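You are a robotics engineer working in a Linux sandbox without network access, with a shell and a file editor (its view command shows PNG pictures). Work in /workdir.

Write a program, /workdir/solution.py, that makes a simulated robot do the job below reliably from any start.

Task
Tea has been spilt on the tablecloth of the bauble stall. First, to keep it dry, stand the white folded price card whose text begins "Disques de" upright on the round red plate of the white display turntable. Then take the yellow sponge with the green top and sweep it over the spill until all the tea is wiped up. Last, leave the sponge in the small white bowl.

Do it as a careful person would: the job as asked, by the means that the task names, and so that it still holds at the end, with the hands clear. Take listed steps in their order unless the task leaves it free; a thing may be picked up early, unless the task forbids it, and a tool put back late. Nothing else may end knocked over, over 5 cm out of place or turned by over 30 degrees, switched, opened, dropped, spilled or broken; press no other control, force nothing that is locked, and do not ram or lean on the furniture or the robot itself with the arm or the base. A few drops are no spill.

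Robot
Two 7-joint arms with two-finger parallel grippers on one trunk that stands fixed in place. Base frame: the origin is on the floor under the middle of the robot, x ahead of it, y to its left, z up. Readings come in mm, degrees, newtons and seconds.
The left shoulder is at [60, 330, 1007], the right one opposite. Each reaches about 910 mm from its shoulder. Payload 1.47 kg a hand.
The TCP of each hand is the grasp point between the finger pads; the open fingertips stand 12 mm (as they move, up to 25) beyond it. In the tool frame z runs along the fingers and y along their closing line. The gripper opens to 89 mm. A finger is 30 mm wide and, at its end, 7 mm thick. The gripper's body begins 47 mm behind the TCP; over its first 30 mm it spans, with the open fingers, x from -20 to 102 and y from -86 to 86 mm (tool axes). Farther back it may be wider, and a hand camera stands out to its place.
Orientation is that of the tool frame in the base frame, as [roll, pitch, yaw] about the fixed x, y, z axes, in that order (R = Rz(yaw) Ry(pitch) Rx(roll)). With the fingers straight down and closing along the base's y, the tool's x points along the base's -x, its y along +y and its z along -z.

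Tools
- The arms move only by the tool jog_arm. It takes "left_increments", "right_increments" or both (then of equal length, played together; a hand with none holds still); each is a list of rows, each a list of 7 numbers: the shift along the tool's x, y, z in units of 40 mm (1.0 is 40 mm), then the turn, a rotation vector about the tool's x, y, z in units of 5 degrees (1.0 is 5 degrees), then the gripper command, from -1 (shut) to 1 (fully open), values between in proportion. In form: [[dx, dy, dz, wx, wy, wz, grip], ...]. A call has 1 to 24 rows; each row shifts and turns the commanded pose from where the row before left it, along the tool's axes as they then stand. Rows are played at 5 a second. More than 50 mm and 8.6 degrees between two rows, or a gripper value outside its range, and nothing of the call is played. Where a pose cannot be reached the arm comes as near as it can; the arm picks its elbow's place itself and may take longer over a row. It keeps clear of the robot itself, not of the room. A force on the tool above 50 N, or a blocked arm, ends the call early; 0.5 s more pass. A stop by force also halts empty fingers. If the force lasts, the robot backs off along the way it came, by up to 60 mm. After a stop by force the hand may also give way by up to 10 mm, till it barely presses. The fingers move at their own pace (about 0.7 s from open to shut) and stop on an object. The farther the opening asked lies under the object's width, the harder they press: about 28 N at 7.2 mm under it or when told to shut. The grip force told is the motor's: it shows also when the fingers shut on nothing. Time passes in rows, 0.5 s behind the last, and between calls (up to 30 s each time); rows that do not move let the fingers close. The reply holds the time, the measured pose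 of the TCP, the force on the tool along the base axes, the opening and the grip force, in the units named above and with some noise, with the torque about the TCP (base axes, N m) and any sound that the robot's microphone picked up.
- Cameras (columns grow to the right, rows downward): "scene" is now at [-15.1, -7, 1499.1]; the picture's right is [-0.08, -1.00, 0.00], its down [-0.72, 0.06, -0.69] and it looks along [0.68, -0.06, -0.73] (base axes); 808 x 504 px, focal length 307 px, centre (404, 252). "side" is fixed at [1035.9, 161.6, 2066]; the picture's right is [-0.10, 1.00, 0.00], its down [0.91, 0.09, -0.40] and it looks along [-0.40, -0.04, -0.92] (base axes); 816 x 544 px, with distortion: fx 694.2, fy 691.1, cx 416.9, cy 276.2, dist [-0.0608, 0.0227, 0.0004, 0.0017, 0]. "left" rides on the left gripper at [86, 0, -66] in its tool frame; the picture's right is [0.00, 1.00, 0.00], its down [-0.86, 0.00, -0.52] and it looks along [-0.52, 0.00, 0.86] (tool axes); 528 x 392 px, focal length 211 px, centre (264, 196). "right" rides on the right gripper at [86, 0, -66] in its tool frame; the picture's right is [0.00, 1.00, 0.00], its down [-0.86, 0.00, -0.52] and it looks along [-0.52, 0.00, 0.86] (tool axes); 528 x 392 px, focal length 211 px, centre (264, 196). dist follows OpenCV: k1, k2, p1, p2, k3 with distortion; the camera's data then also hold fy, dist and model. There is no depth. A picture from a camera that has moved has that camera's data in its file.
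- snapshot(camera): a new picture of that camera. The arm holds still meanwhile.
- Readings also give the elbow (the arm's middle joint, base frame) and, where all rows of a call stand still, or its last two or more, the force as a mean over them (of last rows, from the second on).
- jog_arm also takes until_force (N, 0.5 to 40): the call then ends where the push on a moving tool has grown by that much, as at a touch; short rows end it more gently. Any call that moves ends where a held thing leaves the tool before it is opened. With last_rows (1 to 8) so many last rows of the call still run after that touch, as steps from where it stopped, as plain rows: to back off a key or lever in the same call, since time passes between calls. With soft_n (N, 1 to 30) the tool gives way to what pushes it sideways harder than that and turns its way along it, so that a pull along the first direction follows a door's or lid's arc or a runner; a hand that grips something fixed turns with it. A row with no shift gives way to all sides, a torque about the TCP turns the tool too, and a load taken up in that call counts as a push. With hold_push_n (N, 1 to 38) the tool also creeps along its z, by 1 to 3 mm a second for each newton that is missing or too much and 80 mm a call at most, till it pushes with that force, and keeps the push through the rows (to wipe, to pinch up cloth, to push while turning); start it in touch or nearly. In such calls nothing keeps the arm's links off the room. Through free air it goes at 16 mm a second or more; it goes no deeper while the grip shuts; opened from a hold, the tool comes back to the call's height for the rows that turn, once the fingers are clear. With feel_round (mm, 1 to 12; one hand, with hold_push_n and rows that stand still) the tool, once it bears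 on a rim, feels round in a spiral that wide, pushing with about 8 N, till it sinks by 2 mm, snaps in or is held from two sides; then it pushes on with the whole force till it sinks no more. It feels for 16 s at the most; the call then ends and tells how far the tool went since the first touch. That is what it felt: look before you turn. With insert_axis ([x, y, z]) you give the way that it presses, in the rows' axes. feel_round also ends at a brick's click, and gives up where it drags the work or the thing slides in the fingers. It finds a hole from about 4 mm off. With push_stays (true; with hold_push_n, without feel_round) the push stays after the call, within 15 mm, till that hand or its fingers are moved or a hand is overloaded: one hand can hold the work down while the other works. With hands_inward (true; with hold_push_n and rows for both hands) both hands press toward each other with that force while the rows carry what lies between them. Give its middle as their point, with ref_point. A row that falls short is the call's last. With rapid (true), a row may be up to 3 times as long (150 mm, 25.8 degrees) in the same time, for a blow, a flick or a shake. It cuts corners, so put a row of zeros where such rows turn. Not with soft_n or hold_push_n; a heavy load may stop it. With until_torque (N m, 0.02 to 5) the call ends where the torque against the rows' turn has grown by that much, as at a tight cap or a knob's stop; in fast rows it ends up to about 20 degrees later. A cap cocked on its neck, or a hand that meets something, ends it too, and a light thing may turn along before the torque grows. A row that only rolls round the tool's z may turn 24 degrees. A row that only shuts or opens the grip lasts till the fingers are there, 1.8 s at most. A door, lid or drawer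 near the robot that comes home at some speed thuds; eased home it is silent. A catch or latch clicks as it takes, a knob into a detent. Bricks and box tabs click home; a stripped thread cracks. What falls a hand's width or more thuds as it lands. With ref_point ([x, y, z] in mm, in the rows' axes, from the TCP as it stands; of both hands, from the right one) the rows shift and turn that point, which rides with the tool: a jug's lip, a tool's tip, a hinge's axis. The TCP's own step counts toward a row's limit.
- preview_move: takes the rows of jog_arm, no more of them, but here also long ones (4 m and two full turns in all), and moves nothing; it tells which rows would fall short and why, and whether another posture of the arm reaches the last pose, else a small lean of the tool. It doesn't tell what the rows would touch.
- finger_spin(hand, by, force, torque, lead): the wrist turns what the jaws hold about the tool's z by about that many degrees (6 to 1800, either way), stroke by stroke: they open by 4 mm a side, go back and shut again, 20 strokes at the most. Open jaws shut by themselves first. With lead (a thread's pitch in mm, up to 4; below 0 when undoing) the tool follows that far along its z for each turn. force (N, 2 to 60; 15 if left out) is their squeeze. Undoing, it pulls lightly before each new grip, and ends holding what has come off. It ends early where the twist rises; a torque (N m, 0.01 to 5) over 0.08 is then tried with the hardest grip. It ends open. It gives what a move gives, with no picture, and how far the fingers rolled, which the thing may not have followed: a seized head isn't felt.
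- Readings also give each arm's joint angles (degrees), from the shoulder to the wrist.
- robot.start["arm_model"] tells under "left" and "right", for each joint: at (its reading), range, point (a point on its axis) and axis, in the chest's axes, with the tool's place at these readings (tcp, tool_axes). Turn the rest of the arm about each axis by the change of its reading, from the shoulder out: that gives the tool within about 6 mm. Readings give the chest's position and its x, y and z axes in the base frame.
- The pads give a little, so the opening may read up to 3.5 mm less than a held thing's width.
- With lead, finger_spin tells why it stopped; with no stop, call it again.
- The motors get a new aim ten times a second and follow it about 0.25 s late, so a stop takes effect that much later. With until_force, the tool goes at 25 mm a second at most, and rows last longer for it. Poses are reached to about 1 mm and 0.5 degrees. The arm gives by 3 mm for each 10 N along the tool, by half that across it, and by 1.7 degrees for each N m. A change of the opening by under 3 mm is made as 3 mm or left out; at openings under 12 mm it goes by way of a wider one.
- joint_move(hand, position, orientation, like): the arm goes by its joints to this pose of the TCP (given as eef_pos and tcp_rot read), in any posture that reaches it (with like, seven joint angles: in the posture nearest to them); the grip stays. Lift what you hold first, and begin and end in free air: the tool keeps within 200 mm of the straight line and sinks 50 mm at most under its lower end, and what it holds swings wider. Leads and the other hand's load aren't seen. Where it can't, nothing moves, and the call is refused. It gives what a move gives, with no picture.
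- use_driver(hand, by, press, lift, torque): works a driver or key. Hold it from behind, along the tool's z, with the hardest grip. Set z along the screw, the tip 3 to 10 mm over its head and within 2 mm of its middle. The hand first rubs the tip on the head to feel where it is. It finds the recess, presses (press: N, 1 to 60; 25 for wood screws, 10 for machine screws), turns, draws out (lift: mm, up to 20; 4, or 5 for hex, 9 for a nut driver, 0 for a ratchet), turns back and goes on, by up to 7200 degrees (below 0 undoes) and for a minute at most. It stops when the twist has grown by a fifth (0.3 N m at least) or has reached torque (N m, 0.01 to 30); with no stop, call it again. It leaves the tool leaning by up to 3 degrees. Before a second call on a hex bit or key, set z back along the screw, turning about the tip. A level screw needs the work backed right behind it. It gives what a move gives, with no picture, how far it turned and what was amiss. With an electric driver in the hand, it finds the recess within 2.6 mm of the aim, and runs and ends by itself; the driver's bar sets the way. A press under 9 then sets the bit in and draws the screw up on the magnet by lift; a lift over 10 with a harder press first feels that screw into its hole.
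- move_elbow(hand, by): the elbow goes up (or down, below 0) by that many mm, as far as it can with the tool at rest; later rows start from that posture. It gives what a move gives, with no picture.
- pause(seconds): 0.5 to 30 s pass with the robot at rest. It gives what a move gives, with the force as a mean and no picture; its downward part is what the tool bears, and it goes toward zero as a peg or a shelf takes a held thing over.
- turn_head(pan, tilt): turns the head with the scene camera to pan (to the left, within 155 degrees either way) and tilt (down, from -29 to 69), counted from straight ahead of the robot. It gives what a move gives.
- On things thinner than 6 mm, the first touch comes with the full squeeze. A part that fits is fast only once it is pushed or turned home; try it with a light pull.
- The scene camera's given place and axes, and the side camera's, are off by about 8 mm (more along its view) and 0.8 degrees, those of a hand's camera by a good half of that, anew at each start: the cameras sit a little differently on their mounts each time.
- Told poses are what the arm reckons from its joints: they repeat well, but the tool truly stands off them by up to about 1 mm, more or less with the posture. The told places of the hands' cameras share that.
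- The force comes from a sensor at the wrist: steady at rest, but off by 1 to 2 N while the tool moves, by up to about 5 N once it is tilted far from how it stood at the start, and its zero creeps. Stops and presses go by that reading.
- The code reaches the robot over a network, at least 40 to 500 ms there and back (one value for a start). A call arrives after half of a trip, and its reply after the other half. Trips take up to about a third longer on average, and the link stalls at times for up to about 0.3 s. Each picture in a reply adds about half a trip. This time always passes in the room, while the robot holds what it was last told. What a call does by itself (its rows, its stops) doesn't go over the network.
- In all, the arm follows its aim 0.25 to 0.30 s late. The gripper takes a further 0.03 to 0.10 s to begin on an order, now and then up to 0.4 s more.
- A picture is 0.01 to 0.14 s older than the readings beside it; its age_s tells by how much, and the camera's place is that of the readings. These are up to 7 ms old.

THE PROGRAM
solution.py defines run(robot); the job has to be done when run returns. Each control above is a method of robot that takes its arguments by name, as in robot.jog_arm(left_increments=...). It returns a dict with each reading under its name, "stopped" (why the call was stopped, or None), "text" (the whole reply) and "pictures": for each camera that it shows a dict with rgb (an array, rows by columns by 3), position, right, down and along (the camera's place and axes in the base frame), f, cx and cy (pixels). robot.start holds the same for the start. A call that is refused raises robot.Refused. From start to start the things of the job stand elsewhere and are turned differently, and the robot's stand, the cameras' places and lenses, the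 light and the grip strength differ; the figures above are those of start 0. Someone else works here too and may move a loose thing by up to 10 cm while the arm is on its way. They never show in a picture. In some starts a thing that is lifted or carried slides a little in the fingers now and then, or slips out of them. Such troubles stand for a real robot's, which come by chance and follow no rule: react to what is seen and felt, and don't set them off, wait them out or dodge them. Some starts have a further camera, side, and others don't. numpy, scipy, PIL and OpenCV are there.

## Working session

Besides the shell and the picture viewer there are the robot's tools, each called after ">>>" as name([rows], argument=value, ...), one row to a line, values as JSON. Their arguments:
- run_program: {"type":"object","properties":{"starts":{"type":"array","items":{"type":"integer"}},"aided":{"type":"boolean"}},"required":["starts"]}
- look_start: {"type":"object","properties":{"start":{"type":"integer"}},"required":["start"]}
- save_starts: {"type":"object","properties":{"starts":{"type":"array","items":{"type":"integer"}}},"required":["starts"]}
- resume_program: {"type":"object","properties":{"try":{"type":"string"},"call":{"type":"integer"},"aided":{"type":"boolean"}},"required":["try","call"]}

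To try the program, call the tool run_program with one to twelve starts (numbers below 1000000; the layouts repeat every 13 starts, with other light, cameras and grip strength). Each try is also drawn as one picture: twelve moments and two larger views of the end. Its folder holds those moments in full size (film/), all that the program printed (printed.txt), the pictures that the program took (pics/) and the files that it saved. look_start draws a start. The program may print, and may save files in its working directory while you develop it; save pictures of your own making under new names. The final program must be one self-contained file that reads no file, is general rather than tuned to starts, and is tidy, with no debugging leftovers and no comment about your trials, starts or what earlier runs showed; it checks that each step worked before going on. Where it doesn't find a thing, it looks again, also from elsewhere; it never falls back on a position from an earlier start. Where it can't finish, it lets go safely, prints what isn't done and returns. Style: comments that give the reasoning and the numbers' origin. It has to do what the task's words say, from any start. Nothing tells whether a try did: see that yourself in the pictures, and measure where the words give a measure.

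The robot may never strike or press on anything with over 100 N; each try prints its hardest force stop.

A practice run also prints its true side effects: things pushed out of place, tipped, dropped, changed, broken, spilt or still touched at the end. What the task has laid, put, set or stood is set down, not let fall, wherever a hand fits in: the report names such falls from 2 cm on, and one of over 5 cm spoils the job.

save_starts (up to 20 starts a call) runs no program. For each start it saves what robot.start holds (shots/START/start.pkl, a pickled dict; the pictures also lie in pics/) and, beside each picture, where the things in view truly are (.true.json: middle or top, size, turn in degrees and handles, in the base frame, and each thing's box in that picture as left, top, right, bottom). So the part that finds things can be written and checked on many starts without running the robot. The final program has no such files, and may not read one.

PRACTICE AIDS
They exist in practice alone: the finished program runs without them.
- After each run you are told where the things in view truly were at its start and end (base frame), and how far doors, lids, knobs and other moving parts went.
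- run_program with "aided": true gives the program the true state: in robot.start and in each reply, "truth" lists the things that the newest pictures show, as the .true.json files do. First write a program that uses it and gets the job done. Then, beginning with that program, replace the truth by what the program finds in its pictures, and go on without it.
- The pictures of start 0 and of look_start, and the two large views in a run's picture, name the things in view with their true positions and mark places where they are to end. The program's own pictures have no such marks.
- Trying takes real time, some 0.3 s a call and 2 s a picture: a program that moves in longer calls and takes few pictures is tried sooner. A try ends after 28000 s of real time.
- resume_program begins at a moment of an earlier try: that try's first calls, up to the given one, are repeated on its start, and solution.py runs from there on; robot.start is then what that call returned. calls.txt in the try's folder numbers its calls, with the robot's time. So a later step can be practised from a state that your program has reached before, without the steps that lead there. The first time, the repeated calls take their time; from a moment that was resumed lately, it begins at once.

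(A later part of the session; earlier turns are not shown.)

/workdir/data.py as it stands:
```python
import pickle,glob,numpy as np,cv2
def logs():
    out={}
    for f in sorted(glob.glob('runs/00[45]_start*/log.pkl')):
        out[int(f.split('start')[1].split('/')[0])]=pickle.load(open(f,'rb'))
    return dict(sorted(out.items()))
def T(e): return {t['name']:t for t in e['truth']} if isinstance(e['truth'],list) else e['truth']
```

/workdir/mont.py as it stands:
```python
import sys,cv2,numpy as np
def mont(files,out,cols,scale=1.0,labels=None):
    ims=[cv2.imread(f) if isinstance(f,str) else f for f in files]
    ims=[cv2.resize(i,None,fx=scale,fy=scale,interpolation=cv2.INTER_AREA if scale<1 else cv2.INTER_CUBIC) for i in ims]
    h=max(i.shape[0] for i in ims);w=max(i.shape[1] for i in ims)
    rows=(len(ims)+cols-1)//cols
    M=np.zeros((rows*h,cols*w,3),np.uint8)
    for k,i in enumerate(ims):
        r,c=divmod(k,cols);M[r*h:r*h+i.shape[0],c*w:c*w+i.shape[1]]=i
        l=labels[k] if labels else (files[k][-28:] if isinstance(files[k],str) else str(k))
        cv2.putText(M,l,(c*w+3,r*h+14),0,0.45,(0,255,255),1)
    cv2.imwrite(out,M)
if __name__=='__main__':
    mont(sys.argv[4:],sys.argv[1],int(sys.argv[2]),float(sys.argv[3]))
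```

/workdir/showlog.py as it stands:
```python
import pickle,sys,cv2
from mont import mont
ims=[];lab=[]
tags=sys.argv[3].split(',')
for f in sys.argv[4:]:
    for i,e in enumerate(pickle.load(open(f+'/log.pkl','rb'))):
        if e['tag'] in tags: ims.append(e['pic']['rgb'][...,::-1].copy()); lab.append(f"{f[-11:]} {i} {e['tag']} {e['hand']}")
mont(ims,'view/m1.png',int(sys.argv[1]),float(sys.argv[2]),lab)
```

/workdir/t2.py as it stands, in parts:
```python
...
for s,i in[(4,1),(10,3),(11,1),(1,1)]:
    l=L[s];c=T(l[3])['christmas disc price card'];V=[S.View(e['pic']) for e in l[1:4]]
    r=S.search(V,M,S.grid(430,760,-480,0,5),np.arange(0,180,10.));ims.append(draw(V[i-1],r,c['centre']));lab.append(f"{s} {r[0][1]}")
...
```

View /workdir/view/m1.png

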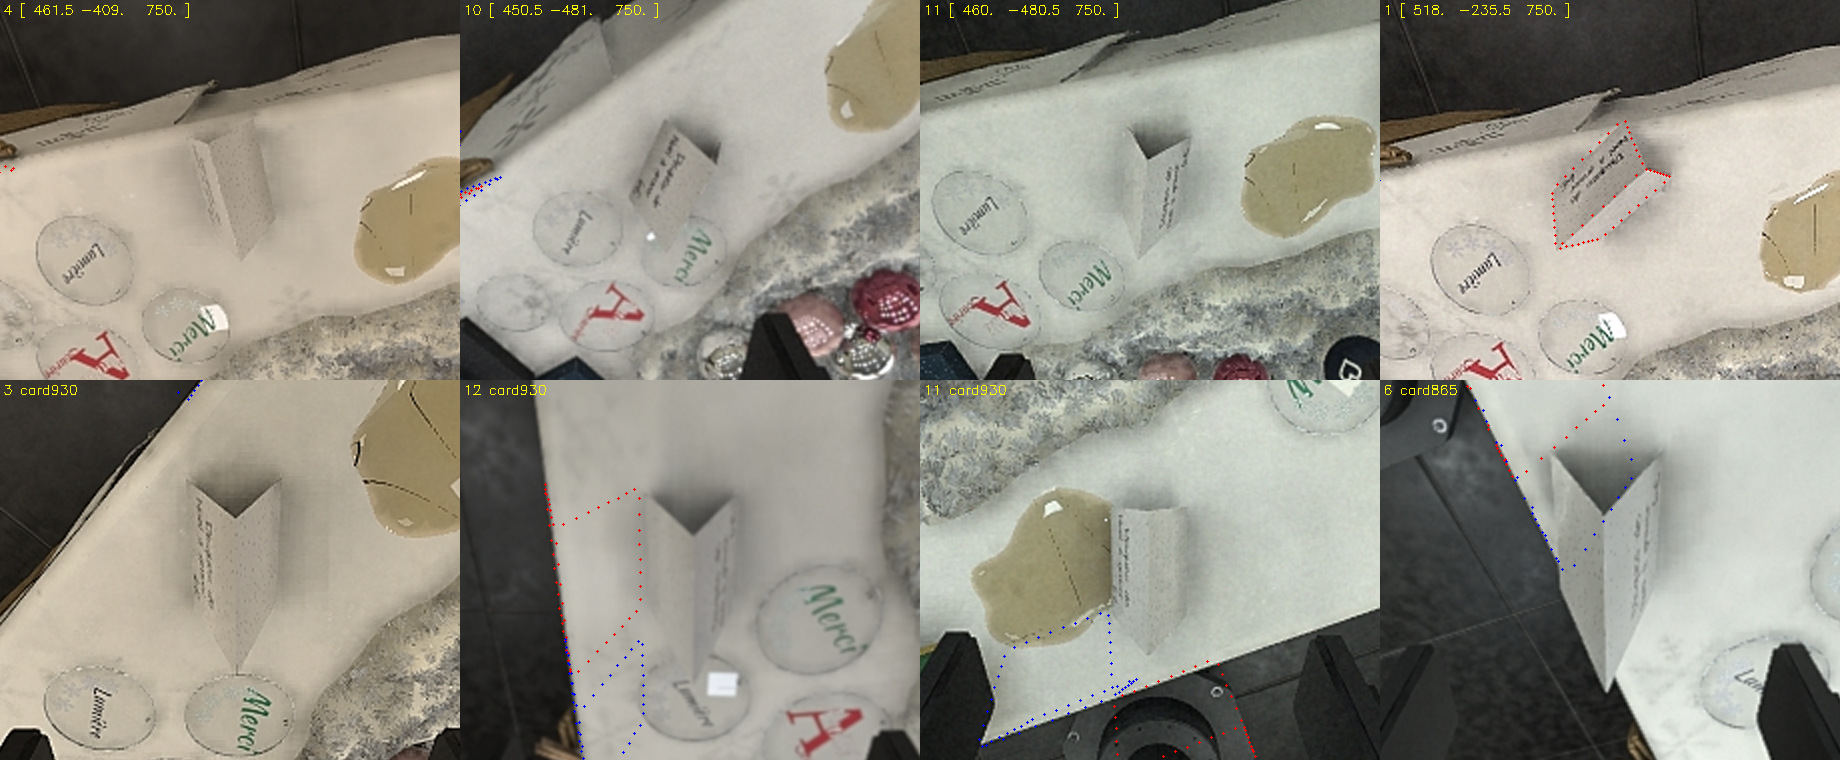

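```bash
cd /workdir && cat > src/a_see.py <<'E'
import cv2
import numpy as np
from scipy import ndimage

TABLE = 750.0
CARD = (74.0, 51.0, 74.0)
KN=4.;FW=.4;SB=2.;TEX=.035;SH=.15;EO=.2;LT=0.;SIG=1.

def turn_z(degrees):
    c, s = np.cos(np.radians(degrees)), np.sin(np.radians(degrees))
    return np.array([[c, -s, 0], [s, c, 0], [0, 0, 1]])

def blur(image, sigma):
    return cv2.GaussianBlur(image.astype(np.float32), (0, 0), sigma)

def disc(radius):
    return cv2.getStructuringElement(cv2.MORPH_ELLIPSE, (2 * radius + 1,) * 2)

def sample(image, uv):
    """Values of an image at pixel places of any shape; zero outside it."""
    flat = uv.reshape(-1, 2)
    rows = np.zeros((len(flat) // 4096 + 1, 4096, 2), np.float32)  # remap wants a 2-D table
    rows.reshape(-1, 2)[:len(flat)] = flat
    values = cv2.remap(image, rows, None, cv2.INTER_LINEAR)
    return values.reshape((-1,) + image.shape[2:])[:len(flat)].reshape(uv.shape[:-1] + image.shape[2:])

class View:
    def __init__(self, picture):
        self.rgb = picture["rgb"]
        self.eye = np.array(picture["position"], float)
        self.axes = np.array([picture[k] for k in ("right", "down", "along")], float)
        self.f, self.centre = picture["f"], np.array([picture["cx"], picture["cy"]])
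        image = blur(picture["rgb"], SIG) + 8
        grey = image.mean(2)
        bright = grey > np.percentile(grey, 75)
        log = np.log(image / np.median(image[bright], axis=0))
        self.red = log[..., 0] - log[..., 1]
        self.yellow = log[..., :2].mean(2) - log[..., 2]
        inkless = cv2.morphologyEx(log.mean(2), cv2.MORPH_CLOSE, disc(3))
        small = cv2.resize(inkless, None, fx=1 / 8, fy=1 / 8, interpolation=cv2.INTER_AREA)
        white = blur(ndimage.percentile_filter(small, 88, 17), 3)
        self.shade = np.maximum(cv2.resize(white, grey.shape[::-1]), -0.3) - inkless
        self.rough = blur(abs(inkless - cv2.medianBlur(inkless, 5)) + abs(blur(inkless,1)-blur(inkless,2.5)), 2.5)
        self.neutral = (abs(blur(self.red, 1)) < 0.08) & (abs(blur(self.yellow, 1)) < 0.14) & (self.shade < 1.1)
        self.paper = np.where(self.neutral, np.clip(self.shade / SH, 0, 1)-np.clip(self.rough/TEX-1,0,1)*1.5, -1).astype(np.float32)
        gx, gy = (cv2.Sobel(log, cv2.CV_32F, *order) / 8 for order in ((1, 0), (0, 1)))
        xx, yy, xy = (gx * gx).mean(2), (gy * gy).mean(2), (gx * gy).mean(2)
        grain = np.percentile((xx + yy)[bright], 40)
        edges = np.dstack([xx - yy, 2 * xy]) / (xx + yy + KN * grain + 1e-5)[..., None]
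        self.sharp, self.soft = blur(edges, 0.7), blur(edges, SB)

    def pixels(self, points):
        d = (np.asarray(points, float) - self.eye) @ self.axes.T
        return self.centre + self.f * d[..., :2] / np.maximum(d[..., 2:], 1)

def tent():
    length, half, height = CARD[0] / 2, CARD[1] / 2, CARD[2]
    edges, faces = [], []
    normal = {s: np.array([0, s * height, half]) / np.hypot(height, half) for s in (1, -1)}
    lines = [((-length, 0, height), (length, 0, height), normal[1], normal[-1])]
    for s in (1, -1):
        lines.append(((-length, s * half, 0), (length, s * half, 0), normal[s], normal[s]))
        lines += [((e * length, 0, height), (e * length, s * half, 0), normal[s], (e, 0, 0)) for e in (1, -1)]
        faces += [((u * length, s * half * v, height * (1 - v)), normal[s])
                  for u in np.linspace(-0.8, 0.8, 4) for v in np.linspace(0.12, 0.88, 4)]
    for a, b, *sides in lines:
        a, b = np.array(a), np.array(b)
        edges += [(a + t * (b - a), (b - a) / np.linalg.norm(b - a), *sides) for t in np.linspace(0.07, 0.93, 8)]
    return np.array(edges, float), np.array(faces, float)

def outline_score(views, model, places, yaw, rough, parts=False):
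    edges, faces = (part @ turn_z(yaw).T for part in model)
    sums = np.zeros((4, len(places)))
    for view in views:
        away = (places - view.eye).astype(np.float32)
        def seen(part, normals):
            d = (away @ view.axes.T)[:, None] + part[:, 0] @ view.axes.T
            q = d[..., :2] / np.maximum(d[..., 2:], 1)
            facing = np.max([-away @ part[:, k].T - (part[:, 0] * part[:, k]).sum(1) for k in normals], 0)
            facing /= np.linalg.norm(d, axis=2)
            inside = (abs(q) < (view.centre - 2) / view.f).all(2)
            return q, np.clip(facing / EO, 0, 1) * inside
        q, weight = seen(edges, (2, 3))
        along = edges[:, 1] @ view.axes.T
        tu, tv = along[:, 0] - q[..., 0] * along[:, 2], along[:, 1] - q[..., 1] * along[:, 2]
        e = sample(view.soft if rough else view.sharp, q * view.f + view.centre)
        size=tu * tu + tv * tv + 1e-6
        weight=weight*size**LT
        sums[0] += (weight * (e[..., 0] * (tv * tv - tu * tu) - 2 * e[..., 1] * tu * tv) / size).sum(1)
        sums[1] += weight.sum(1)
        q, weight = seen(faces, (1,))
        sums[2] += (weight * sample(view.paper, q * view.f + view.centre)).sum(1)
        sums[3] += weight.sum(1)
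    e,f=sums[0] / (sums[1] + len(edges) / 4),sums[2] / (sums[3] + len(faces) / 4)
    if parts: return e,f
    return e + FW * f

def fit_outline(views, model, places, yaws, keep=10):
    scores = np.array([outline_score(views, model, places, yaw, True) for yaw in yaws])
    best, found = scores.max(0), []
    for _ in range(keep):
        i = best.argmax()
        place, yaw = places[i], yaws[scores[:, i].argmax()]
        best[np.linalg.norm(places - place, axis=1) < 15] = -9
        for step in (2, 1, 0.5):
            steps = np.arange(-2, 3) * step
            near = place + np.array([(x, y, 0) for x in steps for y in steps])
            turns = yaw + 1.5 * steps if len(yaws) > 1 else yaws
            fine = np.array([outline_score(views, model, near, t, False) for t in turns])
            t, i = np.unravel_index(fine.argmax(), fine.shape)
            place, yaw = near[i], turns[t]
        found.append((fine.max(), place, yaw))
    return sorted(found, key=lambda f: -f[0])

def grid(x0,x1,y0,y1,st,z=TABLE):
    return np.array([(x,y,z) for x in np.arange(x0,x1+1,st) for y in np.arange(y0,y1+1,st)],float)
E
cat > t1.py <<'E'
from data import *
import sys,time; sys.path.insert(0,'src')
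import a_see as S
verbose='v' in sys.argv
for a in sys.argv[1:]:
    if '=' in a: k,v=a.split('=');setattr(S,k,float(v))
L=logs();M=S.tent();marg=[]
def rep(tag,V,res,c):
    good=[r for r in res if np.linalg.norm(r[1][:2]-c['centre'][:2])<12]
    bad=[r for r in res if np.linalg.norm(r[1][:2]-c['centre'][:2])>=20]
    g=good[0] if good else None
    P=lambda r:"%.2f(%.2f,%.2f)"%(r[0],*[float(x[0]) for x in S.outline_score(V,M,r[1][None],r[2],False,True)])
    marg.append(((g[0] if g else 0),bad[0][0] if bad else 0))
    return f"{tag} "+(f"{P(g)} d{np.round(g[1][:2]-c['centre'][:2]).astype(int)} y{(g[2]-c['yaw']+90)%180-90:.0f}" if g else 'MISS')+(f" bad {P(bad[0])}" if bad else '')
for s,l in L.items():
    t0=time.time();o=[]
    c=T(l[3])['christmas disc price card']
    V=[S.View(e['pic']) for e in l[1:4]]
    o.append(rep('sv',V,S.fit_outline(V,M,S.grid(430,760,-480,0,6),np.arange(0,180,12.)),c))
    for tag in('card930','card865'):
        e=[e for e in l if e['tag']==tag][-1]; c=T(e)['christmas disc price card'];x,y=c['centre'][:2];V=[S.View(e['pic'])]
        o.append(rep(tag[4:],V,S.fit_outline(V,M,S.grid(x-101,x+100,y-102,y+100,4),np.arange(0,180,10.)),c))
    if verbose: print(s,*o,f"{time.time()-t0:.1f}s",sep=' | ')
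m=np.array(marg);d=np.sort(m[:,0]-m[:,1]);print(sys.argv[1:],'margins',np.round(d[:6],2),'mean %.3f'%d.mean(),'lowest good',np.round(np.sort(m[:,0])[:3],2),'top bad',np.round(np.sort(m[:,1])[-3:],2))
E
python3 t1.py v
```

```text
0 | sv 0.72(0.42,0.75) d[-7  0] y1 bad 0.54(0.30,0.60) | 930 0.76(0.49,0.68) d[4 0] y-0 bad 0.55(0.32,0.59) | 865 0.79(0.54,0.63) d[4 0] y-1 bad 0.55(0.30,0.63) | 2.5s
1 | sv 0.81(0.53,0.70) d[ 2 -4] y0 bad 0.57(0.25,0.80) | 930 0.76(0.45,0.77) d[ 0 -5] y-0 bad 0.49(0.22,0.69) | 865 0.75(0.49,0.65) d[-2 -6] y0 bad 0.48(0.26,0.55) | 2.4s
2 | sv 0.95(0.65,0.75) d[1 0] y1 bad 0.60(0.30,0.73) | 930 0.81(0.53,0.70) d[ 1 -2] y1 bad 0.51(0.25,0.65) | 865 0.94(0.66,0.70) d[ 0 -2] y1 bad 0.50(0.23,0.67) | 2.5s
3 | sv 0.72(0.46,0.64) d[0 0] y1 bad 0.58(0.27,0.76) | 930 0.69(0.40,0.74) d[2 1] y1 bad 0.49(0.29,0.49) | 865 0.73(0.46,0.66) d[2 2] y0 bad 0.52(0.33,0.47) | 2.4s
4 | sv 0.79(0.48,0.77) d[ 1 -2] y0 bad 0.54(0.24,0.77) | 930 0.71(0.46,0.64) d[0 2] y0 bad 0.54(0.35,0.48) | 865 0.65(0.44,0.53) d[0 3] y-0 bad 0.55(0.33,0.55) | 2.3s
5 | sv 0.68(0.49,0.48) d[-3 -4] y-0 bad 0.54(0.27,0.67) | 930 0.81(0.50,0.76) d[-4 -2] y0 bad 0.47(0.25,0.56) | 865 0.79(0.53,0.65) d[-3 -2] y0 bad 0.51(0.28,0.58) | 2.2s
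6 | sv 0.83(0.50,0.83) d[2 2] y1 bad 0.58(0.28,0.73) | 930 0.76(0.52,0.60) d[-2  2] y0 bad 0.55(0.25,0.74) | 865 0.69(0.46,0.59) d[-1  4] y0 bad 0.53(0.25,0.71) | 2.2s
7 | sv 1.00(0.68,0.80) d[-1 -4] y0 bad 0.52(0.22,0.76) | 930 0.71(0.43,0.68) d[-2  3] y0 bad 0.50(0.24,0.66) | 865 0.77(0.52,0.65) d[-2  3] y0 bad 0.50(0.30,0.50) | 2.2s
8 | sv 0.95(0.62,0.83) d[2 2] y-0 bad 0.64(0.32,0.79) | 930 0.84(0.60,0.61) d[ 5 -3] y-2 bad 0.53(0.28,0.63) | 865 0.78(0.61,0.42) d[ 5 -3] y-1 bad 0.59(0.39,0.49) | 2.1s
9 | sv 0.84(0.59,0.62) d[ 0 -4] y0 bad 0.52(0.31,0.53) | 930 0.68(0.37,0.77) d[-4  0] y0 bad 0.48(0.20,0.69) | 865 0.71(0.43,0.69) d[-4  2] y0 bad 0.46(0.18,0.72) | 2.1s
10 | sv 0.66(0.40,0.63) d[-3 -7] y-0 bad 0.54(0.23,0.77) | 930 0.70(0.42,0.69) d[-6 -4] y0 bad 0.42(0.29,0.34) | 865 0.78(0.54,0.60) d[-6 -4] y-0 bad 0.43(0.21,0.55) | 2.1s
11 | sv 0.71(0.40,0.77) d[ 2 -4] y-1 bad 0.52(0.20,0.79) | 930 0.64(0.35,0.73) d[0 1] y-2 bad 0.49(0.23,0.66) | 865 0.60(0.36,0.59) d[-1 -4] y-2 bad 0.49(0.29,0.50) | 2.3s
12 | sv 0.94(0.65,0.74) d[ 7 -4] y-0 bad 0.59(0.28,0.77) | 930 0.69(0.41,0.70) d[ 1 -7] y0 bad 0.55(0.29,0.65) | 865 0.78(0.52,0.65) d[ 1 -6] y-0 bad 0.55(0.31,0.60) | 2.2s
['v'] margins [0.1  0.11 0.12 0.14 0.14 0.14] mean 0.242 lowest good [0.6  0.64 0.65] top bad [0.59 0.6  0.64]
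```

```bash
cd /workdir && export OMP_NUM_THREADS=1 OPENBLAS_NUM_THREADS=1; printf '%s\n' KN=1.5 KN=10 SIG=0.7 SIG=1.5 EO=0.35 EO=0.1 FW=0.25 FW=0.6 TEX=0.02 TEX=0.06 SH=0.08 SH=0.25 LT=0.5 | xargs -P2 -n1 python3 t1.py
```

```text
['KN=1.5'] margins [0.08 0.09 0.11 0.13 0.14 0.14] mean 0.242 lowest good [0.58 0.66 0.68] top bad [0.61 0.61 0.66]
['KN=10'] margins [0.1  0.1  0.1  0.11 0.11 0.12] mean 0.227 lowest good [0.58 0.6  0.61] top bad [0.58 0.58 0.6 ]
['SIG=0.7'] margins [0.1  0.11 0.12 0.13 0.13 0.14] mean 0.239 lowest good [0.57 0.6  0.64] top bad [0.55 0.57 0.63]
['SIG=1.5'] margins [0.1  0.1  0.11 0.12 0.13 0.13] mean 0.226 lowest good [0.63 0.64 0.65] top bad [0.62 0.63 0.66]
['EO=0.35'] margins [0.05 0.09 0.1  0.11 0.12 0.13] mean 0.228 lowest good [0.54 0.61 0.64] top bad [0.6  0.6  0.61]
['EO=0.1'] margins [0.04 0.1  0.11 0.12 0.12 0.13] mean 0.227 lowest good [0.61 0.64 0.64] top bad [0.59 0.62 0.68]
['FW=0.25'] margins [0.06 0.1  0.14 0.14 0.14 0.16] mean 0.233 lowest good [0.48 0.54 0.56] top bad [0.49 0.51 0.53]
['FW=0.6'] margins [-0.67  0.09  0.1   0.12  0.12  0.14] mean 0.227 lowest good [0.   0.71 0.76] top bad [0.74 0.74 0.79]
['TEX=0.02'] margins [0.07 0.11 0.12 0.12 0.13 0.16] mean 0.244 lowest good [0.56 0.59 0.6 ] top bad [0.55 0.58 0.63]
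['TEX=0.06'] margins [0.12 0.12 0.12 0.13 0.15 0.15] mean 0.245 lowest good [0.62 0.64 0.66] top bad [0.61 0.62 0.66]
['SH=0.08'] margins [0.13 0.13 0.14 0.14 0.15 0.15] mean 0.248 lowest good [0.63 0.67 0.68] top bad [0.6  0.6  0.64]
['SH=0.25'] margins [0.06 0.06 0.07 0.08 0.1  0.11] mean 0.208 lowest good [0.52 0.56 0.57] top bad [0.56 0.57 0.63]
['LT=0.5'] margins [0.04 0.05 0.07 0.07 0.07 0.09] mean 0.191 lowest good [0.53 0.59 0.61] top bad [0.63 0.63 0.68]
```

```bash
cd /workdir && cat > t3.py <<'E'
from data import *
import sys; sys.path.insert(0,'src')
import a_see as S
from mont import mont
L=logs();ims=[]
for s,i in[(8,1),(12,1),(1,1)]:
    v=S.View(L[s][i]['pic'])
    g=lambda m:cv2.cvtColor(np.clip(m*255,0,255).astype(np.uint8),cv2.COLOR_GRAY2BGR)
    lg=np.log(S.blur(v.rgb,1).mean(2)+8)
    ims+=[v.rgb[...,::-1].copy(),g(v.paper/2+.5),g(v.rough/.06),g(S.blur(v.yellow,1)*2.5+.5)]
mont([i[:300] for i in ims],'view/m1.png',4,.9,['']*12)
E
python3 t3.py
```

```text
(no output)
```

View /workdir/view/m1.png

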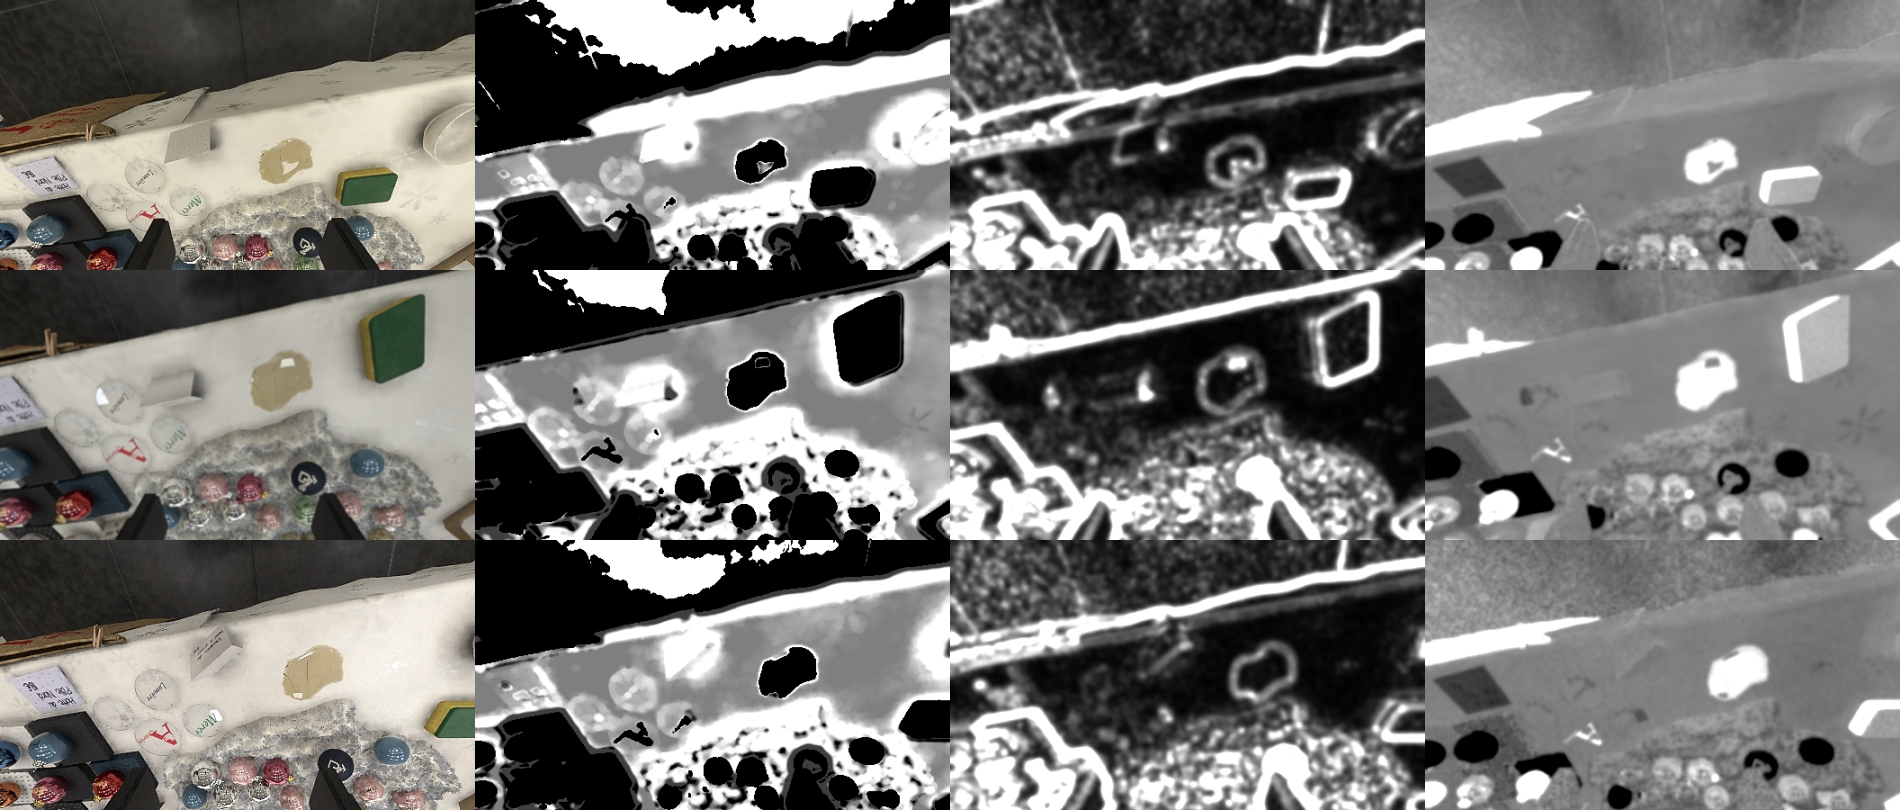

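```bash
cd /workdir && export OMP_NUM_THREADS=1 OPENBLAS_NUM_THREADS=1; python3 - <<'E'
s=open('src/a_see.py').read()
a=s.index("        self.rough = blur(abs"); b=s.index("\n",a)
s=s[:a]+"""        gx, gy = (cv2.Sobel(inkless, cv2.CV_32F, *order) / 8 for order in ((1, 0), (0, 1)))
        xx, yy, xy = blur(gx * gx, RW), blur(gy * gy, RW), blur(gx * gy, RW)
        self.rough = np.sqrt(np.maximum((xx + yy) / 2 - np.hypot((xx - yy) / 2, xy), 0))"""+s[b:]
s=s.replace("TEX=.035;SH=.15","TEX=.008;SH=.08;RW=2.5")
open('src/a_see.py','w').write(s)
E
sed -i 's#v.rough/.06#v.rough/.02#' t3.py; python3 t3.py; printf '%s\n' TEX=0.008 TEX=0.005 TEX=0.012 RW=1.5 "RW=1.5 TEX=0.004" | xargs -P2 -L1 python3 t1.py
```

```text
['TEX=0.005'] margins [0.   0.08 0.1  0.1  0.1  0.11] mean 0.238 lowest good [0.54 0.56 0.56] top bad [0.54 0.56 0.64]
['TEX=0.008'] margins [0.12 0.12 0.14 0.14 0.15 0.16] mean 0.264 lowest good [0.62 0.63 0.65] top bad [0.58 0.6  0.67]
['TEX=0.012'] margins [0.13 0.14 0.15 0.15 0.16 0.16] mean 0.260 lowest good [0.64 0.67 0.69] top bad [0.6  0.64 0.67]
['RW=1.5'] margins [0.13 0.14 0.15 0.16 0.16 0.17] mean 0.268 lowest good [0.65 0.66 0.69] top bad [0.6  0.6  0.67]
['RW=1.5', 'TEX=0.004'] margins [0.07 0.1  0.11 0.12 0.14 0.14] mean 0.255 lowest good [0.55 0.6  0.6 ] top bad [0.59 0.61 0.65]
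```

View /workdir/view/m1.png

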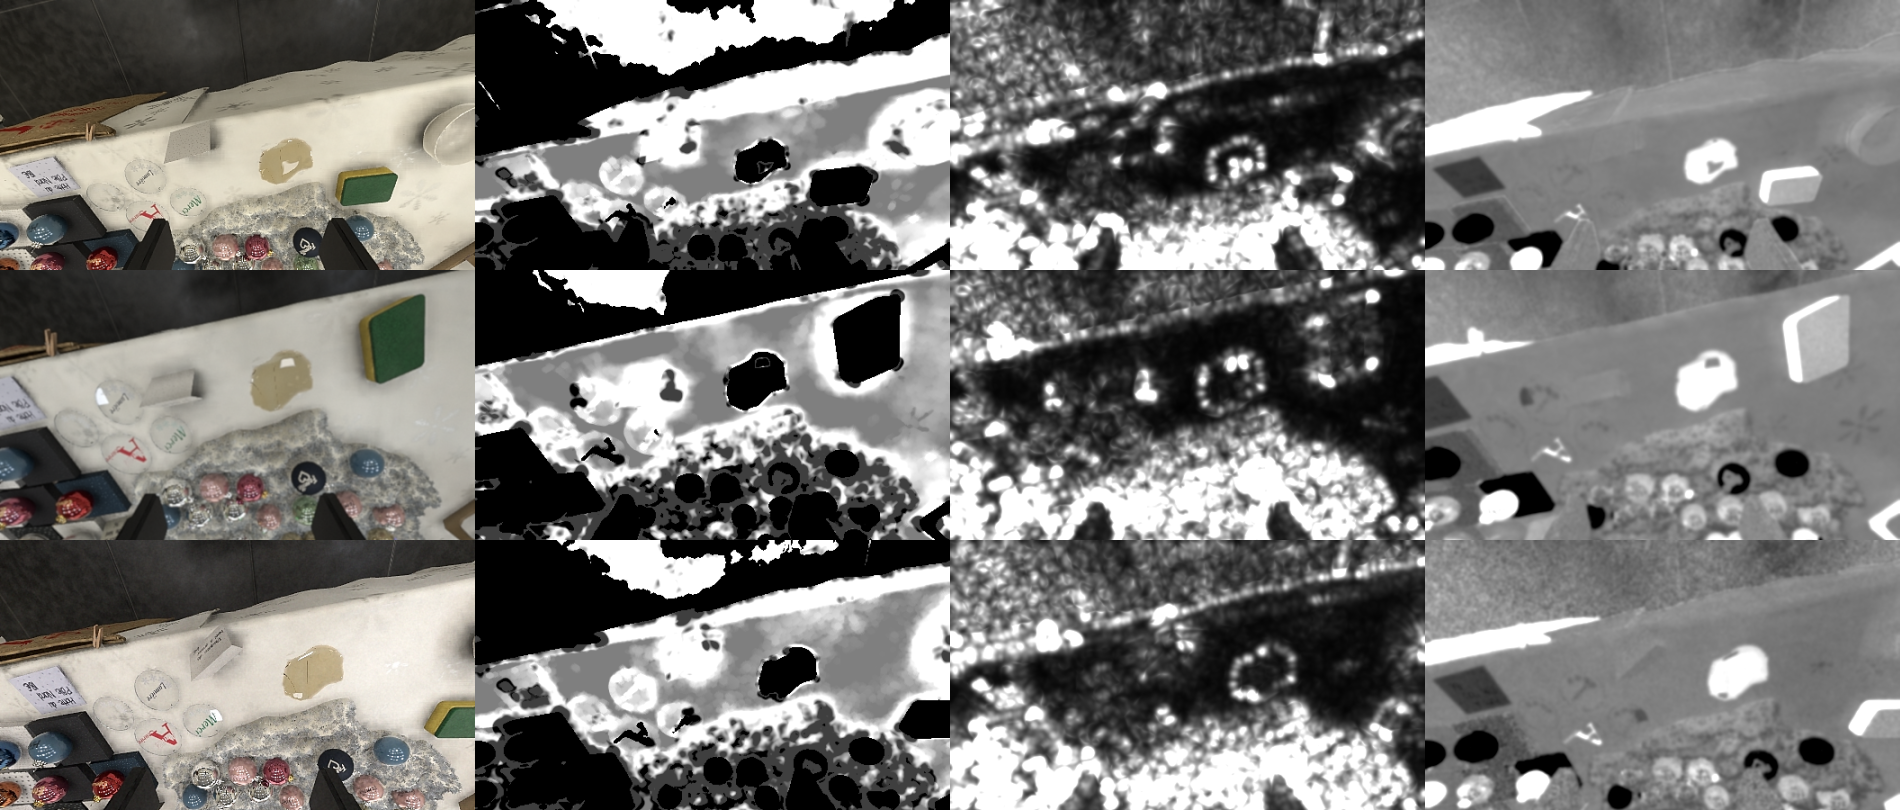

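```bash
cd /workdir && cat > src/a_see.py <<'E'
"""Stand the price card on the turntable, wipe up the tea, leave the sponge in the bowl.

Things are found in the hand cameras' pictures by fitting their outlines.  A map of the stall
tells where a hand fits and along which way a thing is carried best.  Each step is a loop of
"look, act, look again", so a thing that was moved or has slipped is simply taken anew.

Units are mm, degrees and N.  A pose is [x, y, z, heading, lean]: the heading is the way the
hand's camera side faces, and the lean tips the fingers from straight down toward that side.
"""
from collections import namedtuple

import cv2
import numpy as np
from scipy import ndimage, sparse
from scipy.sparse.csgraph import dijkstra
from scipy.spatial.transform import Rotation

# The things' own measures.  Their places come from the pictures, and every set-down is by touch.
TABLE = 750.0                 # height of the tablecloth
CARD = (74.0, 51.0, 74.0)     # length of the fold, width of the foot, height
SPONGE = (90.0, 60.0, 32.0)
BOWL_RADIUS, BOWL_HEIGHT = 49.0, 49.0
PLATE_RADIUS, PLATE_HEIGHT = 55.0, 46.0
TURNTABLE_RADIUS = 106.0      # to the corners of its 150 mm square base


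class Mishap(Exception):
    """A step went wrong in a way that another look and another try may mend."""


class Impossible(Exception):
    """The job can't go on."""


def turn_z(degrees):
    return Rotation.from_euler("z", degrees, degrees=True).as_matrix()


def toward(heading):
    """Level unit vectors for headings."""
    h = np.radians(heading)
    return np.stack([np.cos(h), np.sin(h), np.zeros_like(h)], -1)


def wrap(degrees, period=360):
    return (degrees + period / 2) % period - period / 2


def apart(a, b):
    """Level distance."""
    return np.linalg.norm(np.asarray(a)[..., :2] - np.asarray(b)[..., :2], axis=-1)


# ------------------------------------------------------------------------------------ pictures

def blur(image, sigma):
    return cv2.GaussianBlur(image.astype(np.float32), (0, 0), sigma)


def disc(radius):
    return cv2.getStructuringElement(cv2.MORPH_ELLIPSE, (2 * int(radius) + 1,) * 2)


def slopes(image):
    return [cv2.Sobel(image, cv2.CV_32F, *order) / 8 for order in ((1, 0), (0, 1))]


def sample(image, uv):
    """Values of an image at an array of pixel places; zero outside it."""
    flat = uv.reshape(-1, 2)
    table = np.zeros((len(flat) // 4096 + 1, 4096, 2), np.float32)   # remap wants a 2-D table
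    table.reshape(-1, 2)[:len(flat)] = flat
    values = cv2.remap(image.astype(np.float32, copy=False), table, None, cv2.INTER_LINEAR)
    channels = image.shape[2:]
    return values.reshape((-1,) + channels)[:len(flat)].reshape(uv.shape[:-1] + channels)


class View:
    """A picture, with maps of what its pixels look like.

    Colours are logarithms of ratios to the white cloth (the brightest quarter of the picture),
    so that neither the light's strength nor its cast matters.
    """

    def __init__(self, picture):
        self.eye = np.array(picture["position"], float)
        self.axes = np.array([picture[k] for k in ("right", "down", "along")], float)
        self.f, self.centre = picture["f"], np.array([picture["cx"], picture["cy"]])
        image = blur(picture["rgb"], 1) + 8   # the 8 keeps the grain of black from being colour
        bright = image.mean(2) >= np.percentile(image.mean(2), 75)
        log = np.log(image / np.median(image[bright], axis=0))
        red = blur(log[..., 0] - log[..., 1], 0.7)
        yellow = blur(log[..., :2].mean(2) - log[..., 2], 0.7)

        # Shade: how much darker than the cloth near by, with thin writing closed over.
        inkless = cv2.morphologyEx(log.mean(2), cv2.MORPH_CLOSE, disc(3))
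        small = cv2.resize(inkless, None, fx=1 / 8, fy=1 / 8, interpolation=cv2.INTER_AREA)
        white = cv2.resize(blur(ndimage.percentile_filter(small, 88, 17), 3), bright.shape[::-1])
        shade = np.maximum(white, -0.3) - inkless
        # Fluff: the slope that is left across the main one, which a straight edge doesn't have.
        gx, gy = slopes(inkless)
        xx, yy, xy = blur(gx * gx, 1.5), blur(gy * gy, 1.5), blur(gx * gy, 1.5)
        fluff = np.sqrt(np.maximum((xx + yy) / 2 - np.hypot((xx - yy) / 2, xy), 0))
        neutral = (abs(red) < 0.08) & (abs(yellow) < 0.14) & (shade < 1.1)

        self.cloth = neutral & (shade < 0.15) & (fluff < 0.008)
        self.tea = (yellow > 0.17) & (red > -0.05) & (red < 0.25) & (shade < 0.8)
        # Evidence for a surface, from -1 to 1.  The card and the bowl are white like the cloth,
        # but their steep sides get less light: a shade of 8 % already counts in full.
        white_side = np.clip(shade / 0.08, 0, 1) - 1.5 * np.clip(fluff / 0.008 - 1, 0, 1)
        surfaces = {"white": np.where(neutral, white_side, -1),
                    "red": np.where(red > 0.45, 1, -1),
                    "green": np.where((red < -0.2) & (yellow > -0.05), 1, -1),
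                    "yellow": np.where((yellow > 0.55) & (abs(red - 0.1) < 0.25), 1, -1)}
        self.surface = {name: value.astype(np.float32) for name, value in surfaces.items()}

        # Edges as (cos, sin) of twice their direction, so that dark-to-light and light-to-dark
        # count alike, and at full length once they stand clear of this picture's grain.
        gx, gy = slopes(log)
        xx, yy, xy = (gx * gx).mean(2), (gy * gy).mean(2), (gx * gy).mean(2)
        grain = np.percentile((xx + yy)[bright], 40)
        edges = np.dstack([yy - xx, -2 * xy]) / (xx + yy + 4 * grain + 1e-5)[..., None]
        self.sharp_edges, self.soft_edges = blur(edges, 0.7), blur(edges, 2)

    def at(self, image, points):
        """What one of the maps shows at points of the room."""
        d = (points - self.eye) @ self.axes.T
        return sample(image, self.centre + self.f * d[..., :2] / np.maximum(d[..., 2:], 1))


# A shape is a set of points on a thing that stands at the origin.  Each point on an edge comes
# with the edge's direction and the normals of the two faces that meet there; each point on a
# face, listed under that face's colour, with its normal.
Shape = namedtuple("Shape", "edges faces yaws least")
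Found = namedtuple("Found", "score place yaw")
UP = np.array([0.0, 0.0, 1.0])


def edge_points(a, b, normal_1, normal_2):
    a, b = np.array(a, float), np.array(b, float)
    along = (b - a) / np.linalg.norm(b - a)
    return [(a + t * (b - a), along, normal_1, normal_2) for t in np.linspace(0.07, 0.93, 8)]


def make_shape(edges, faces, yaws, least):
    return Shape(np.array(edges, float), {k: np.array(v, float) for k, v in faces.items()},
                 np.array(yaws, float), least)


def card_shape():
    x, y, z = CARD[0] / 2, CARD[1] / 2, CARD[2]
    leaf = {s: np.array([0, s * z, y]) / np.hypot(z, y) for s in (1, -1)}
    edges, faces = edge_points((-x, 0, z), (x, 0, z), leaf[1], leaf[-1]), []
    for s in leaf:
        edges += edge_points((-x, s * y, 0), (x, s * y, 0), leaf[s], leaf[s])
        for end in (1, -1):
            edges += edge_points((end * x, 0, z), (end * x, s * y, 0), leaf[s], (end, 0, 0))
        faces += [((u * x, s * y * v, z * (1 - v)), leaf[s])
                  for u in np.linspace(-0.8, 0.8, 4) for v in np.linspace(0.12, 0.88, 4)]
    return make_shape(edges, {"white": faces}, range(0, 180, 10), 0.58)


def sponge_shape():
    half = np.array([SPONGE[0] / 2, SPONGE[1] / 2, 0])
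    corners = [half * sign + SPONGE[2] * UP
               for sign in ((1, -1, 0), (1, 1, 0), (-1, 1, 0), (-1, -1, 0))]
    edges, sides = [], []
    for k in range(4):
        a, b, out = corners[k], corners[(k + 1) % 4], toward(90.0 * k)
        edges += edge_points(a, b, UP, UP)
        sides += [(a + t * (b - a) - 0.65 * SPONGE[2] * UP, out) for t in (0.25, 0.5, 0.75)]
    top = [(half * (u, v, 0) + SPONGE[2] * UP, UP)
           for u in np.linspace(-0.8, 0.8, 5) for v in np.linspace(-0.75, 0.75, 4)]
    return make_shape(edges, {"green": top, "yellow": sides}, range(0, 180, 10), 0.6)


def round_shape(radius, height, colour, least):
    angles = np.arange(0, 360, 7.5)
    edges = [(radius * toward(a) + height * UP, toward(a + 90), UP, UP) for a in angles]
    faces = [(r * radius * toward(a) + height * UP, UP) for a in angles[::3] for r in (0.6, 0.88)]
    return make_shape(edges, {colour: faces}, [0], least)


SHAPES = {"card": card_shape(),
          "sponge": sponge_shape(),
          "bowl": round_shape(BOWL_RADIUS, BOWL_HEIGHT, "white", 0.6),
          "plate": round_shape(PLATE_RADIUS, PLATE_HEIGHT, "red", 0.6)}


def sight(view, points, normals, places):
    """Where a shape's points show (in focal lengths from the centre), and how well (0 to 1)."""
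    away = places - view.eye
    d = (away @ view.axes.T)[:, None] + points @ view.axes.T
    where = d[..., :2] / np.maximum(d[..., 2:], 1)
    facing = np.max([-away @ n.T - (points * n).sum(1) for n in normals], 0)
    # A face seen almost edge-on counts little: its edges all fall on one line.
    weight = np.clip(facing / np.linalg.norm(d, axis=2) / 0.2, 0, 1)
    return where, weight * (abs(where) < (view.centre - 2) / view.f).all(2)


def match(views, shape, places, yaw, rough=False):
    """How well the shape, turned by yaw, explains the pictures at each of the places."""
    turn = turn_z(yaw).T
    edges = shape.edges @ turn
    sums = np.zeros((4, len(places)))
    for view in views:
        where, weight = sight(view, edges[:, 0], (edges[:, 2], edges[:, 3]), places)
        along = edges[:, 1] @ view.axes.T
        u, v = np.moveaxis(along[:, :2] - where * along[:, 2:], -1, 0)
        seen = sample(view.soft_edges if rough else view.sharp_edges, where * view.f + view.centre)
        agree = (seen[..., 0] * (u * u - v * v) + seen[..., 1] * 2 * u * v) / (u * u + v * v + 1e-6)
        sums[:2] += (weight * agree).sum(1), weight.sum(1)
        for colour, faces in shape.faces.items():
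            faces = faces @ turn
            where, weight = sight(view, faces[:, 0], (faces[:, 1],), places)
            seen = sample(view.surface[colour], where * view.f + view.centre)
            sums[2:] += (weight * seen).sum(1), weight.sum(1)
    # The added counts hold down the score of a shape of which only a little is in view.
    return sums[0] / (sums[1] + len(edges) / 4) + 0.4 * sums[2] / (sums[3] + 8)


def fit(views, shape, places):
    """The best pose of the shape: a search over all places and yaws, then finer ones."""
    colour, faces = next(iter(shape.faces.items()))
    middles = places + faces[:, 0].mean(0)
    likely = sum(view.at(blur(view.surface[colour], 5), middles) for view in views)
    places = places[likely > 0.1]
    best = Found(0.0, None, 0.0)
    if not len(places):
        return best
    scores = np.array([match(views, shape, places, yaw, rough=True) for yaw in shape.yaws])
    untried = scores.max(0)
    for _ in range(10):
        i = untried.argmax()
        place, yaw = places[i], shape.yaws[scores[:, i].argmax()]
        untried[apart(places, place) < 15] = -np.inf
        for step in (2, 1, 0.5):
            steps = step * np.arange(-2, 3)
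            near = place + np.array([(x, y, 0) for x in steps for y in steps])
            yaws = yaw + 1.5 * steps if len(shape.yaws) > 1 else [yaw]
            fine = np.array([match(views, shape, near, y) for y in yaws])
            k, i = np.unravel_index(fine.argmax(), fine.shape)
            place, yaw = near[i], yaws[k]
        if fine.max() > best.score:
            best = Found(fine.max(), place, yaw)
    return best


def lattice(low, high, step):
    """Points on the cloth, as an array of x by y by 3."""
    x, y = np.meshgrid(*(np.arange(a, b + step / 2, step) for a, b in zip(low, high)), indexing="ij")
    return np.stack([x, y, np.full(x.shape, TABLE)], -1)
E
cat > t4.py <<'E'
from data import *
import sys,time; sys.path.insert(0,'src')
import a_see as S
L=logs()
N={'card':'christmas disc price card','sponge':'sponge','bowl':'weighing bowl','plate':'turntable'}
P=S.lattice((400,-500),(800,650),5).reshape(-1,3)
for s,l in L.items():
    V=[S.View(e['pic']) for e in l[:4]];o=[];t=T(l[3])
    for k,n in N.items():
        t0=time.time();f=S.fit(V,S.SHAPES[k],P);c=np.array(t[n].get('centre',t[n].get('top')));dt=time.time()-t0
        b=S.fit(V,S.SHAPES[k],P[S.apart(P,c)>70])
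        o.append(f"{k} {f.score:.2f} {np.round(f.place-c)[:2].astype(int)} ({b.score:.2f}@{None if b.place is None else b.place[:2].astype(int)}) {dt:.0f}s")
    print(s,*o,sep=' | ')
E
export OMP_NUM_THREADS=1 OPENBLAS_NUM_THREADS=1; python3 t4.py
```

```text
0 | card 0.73 [-7  0] (0.66@[512 423]) 6s | sponge 0.90 [1 0] (0.39@[755 654]) 0s | bowl 0.95 [-4  2] (0.67@[406 374]) 0s | plate 0.59 [-15 -24] (0.24@[567 416]) 0s
1 | card 0.85 [ 2 -4] (0.65@[539 397]) 5s | sponge 1.05 [4 0] (0.00@None) 0s | bowl 0.88 [2 0] (0.60@[396 380]) 0s | plate 0.65 [ -6 -20] (0.21@[584 352]) 0s
2 | card 0.97 [1 0] (0.84@[400 396]) 6s | sponge 1.04 [2 0] (0.48@[733 648]) 0s | bowl 1.03 [-3  3] (0.73@[395 375]) 0s | plate 0.58 [-12  12] (0.31@[500 371]) 0s
3 | card 0.76 [0 0] (0.53@[672  96]) 6s | sponge 1.05 [-1  2] (0.00@None) 0s | bowl 0.94 [-1  6] (0.61@[408 366]) 0s | plate 0.57 [-20 -11] (0.18@[564 210]) 0s
4 | card 0.82 [ 1 -2] (0.72@[514 523]) 6s | sponge 1.03 [ 0 -1] (0.00@None) 0s | bowl 0.94 [-2 -2] (0.65@[398 381]) 0s | plate 0.66 [-22   8] (0.25@[574 480]) 0s
5 | card 0.73 [-3 -4] (0.56@[560  94]) 6s | sponge 1.01 [-6 -5] (0.17@[797 518]) 0s | bowl 0.92 [-4 -4] (0.55@[403 368]) 0s | plate 0.51 [-18 -16] (0.12@[538 245]) 0s
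6 | card 0.83 [2 2] (0.65@[508 178]) 5s | sponge 0.83 [-4 -2] (0.50@[730 651]) 0s | bowl 0.85 [2 2] (0.56@[ 477 -483]) 0s | plate 0.62 [ -6 -31] (0.27@[ 674 -505]) 0s
7 | card 1.00 [-1 -4] (0.73@[443 655]) 6s | sponge 0.89 [-8 -2] (0.22@[801 535]) 0s | bowl 0.87 [-8  6] (0.55@[ 593 -504]) 0s | plate 0.60 [  4 -15] (0.23@[572 388]) 0s
8 | card 0.95 [2 2] (0.80@[507 107]) 6s | sponge 0.99 [1 0] (0.00@None) 0s | bowl 0.97 [0 0] (0.52@[420 379]) 0s | plate 0.62 [  6 -29] (0.11@[639 382]) 0s
9 | card 0.85 [ 0 -4] (0.65@[417 370]) 6s | sponge 0.90 [-3  1] (0.00@None) 0s | bowl 0.75 [-316  198] (0.75@[404 377]) 0s | plate 0.59 [  0 -25] (0.15@[515 343]) 0s
10 | card 0.70 [-2 -7] (0.60@[532 130]) 6s | sponge 1.06 [-5 -8] (0.02@[751 651]) 0s | bowl 0.79 [-5  0] (0.60@[402 373]) 0s | plate 0.54 [15 -2] (0.10@[512 326]) 0s
11 | card 0.72 [ 2 -3] (0.57@[509 366]) 6s | sponge 0.91 [ 1 -5] (0.00@None) 0s | bowl 0.81 [-1 -8] (0.52@[403 375]) 0s | plate 0.60 [18 -3] (0.13@[612 315]) 0s
12 | card 0.98 [ 7 -4] (0.66@[479 279]) 7s | sponge 1.03 [ 7 -2] (0.31@[714 650]) 0s | bowl 0.94 [ 0 -4] (0.59@[797 381]) 0s | plate 0.58 [24  8] (0.22@[538 479]) 0s
```

```bash
cd /workdir && cat > t5.py <<'E'
from data import *
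import sys,time; sys.path.insert(0,'src')
import a_see as S
L=logs()
for tag,n,rs,h,col in(('plate','turntable',range(68,79),46,'red'),('bowl','weighing bowl',np.arange(44,53),49,'white')):
  R=[]
  for s,l in L.items():
    e=[e for e in l if e['tag']==tag]
    if not e: continue
    e=e[0];V=[S.View(e['pic'])];t=T(e);c=np.array(t[n].get('centre',t[n].get('top')))
    P=S.lattice(c[:2]-10,c[:2]+10,5).reshape(-1,3)
    R.append([S.fit(V,S.round_shape(r,h,col,0),P).score for r in rs])
  print(tag,list(rs),np.round(np.mean(R,0),2),[rs[i] for i in np.argmax(R,1)])
E
export OMP_NUM_THREADS=1 OPENBLAS_NUM_THREADS=1; python3 t5.py; python3 showlog.py 4 0.9 bowl,plate runs/005_start8 runs/005_start10
```

```text
plate [68, 69, 70, 71, 72, 73, 74, 75, 76, 77, 78] [0.78 0.86 0.94 0.99 1.02 1.01 0.98 0.94 0.89 0.83 0.78] [72, 71, 73, 72, 73, 75, 71, 73, 78, 71, 71, 73, 75]
bowl [np.int64(44), np.int64(45), np.int64(46), np.int64(47), np.int64(48), np.int64(49), np.int64(50), np.int64(51), np.int64(52)] [0.91 0.93 0.96 0.96 0.94 0.9  0.86 0.84 0.83] [np.int64(46), np.int64(46), np.int64(46), np.int64(47), np.int64(47), np.int64(48), np.int64(46), np.int64(47), np.int64(49), np.int64(47), np.int64(46), np.int64(46), np.int64(48)]
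```

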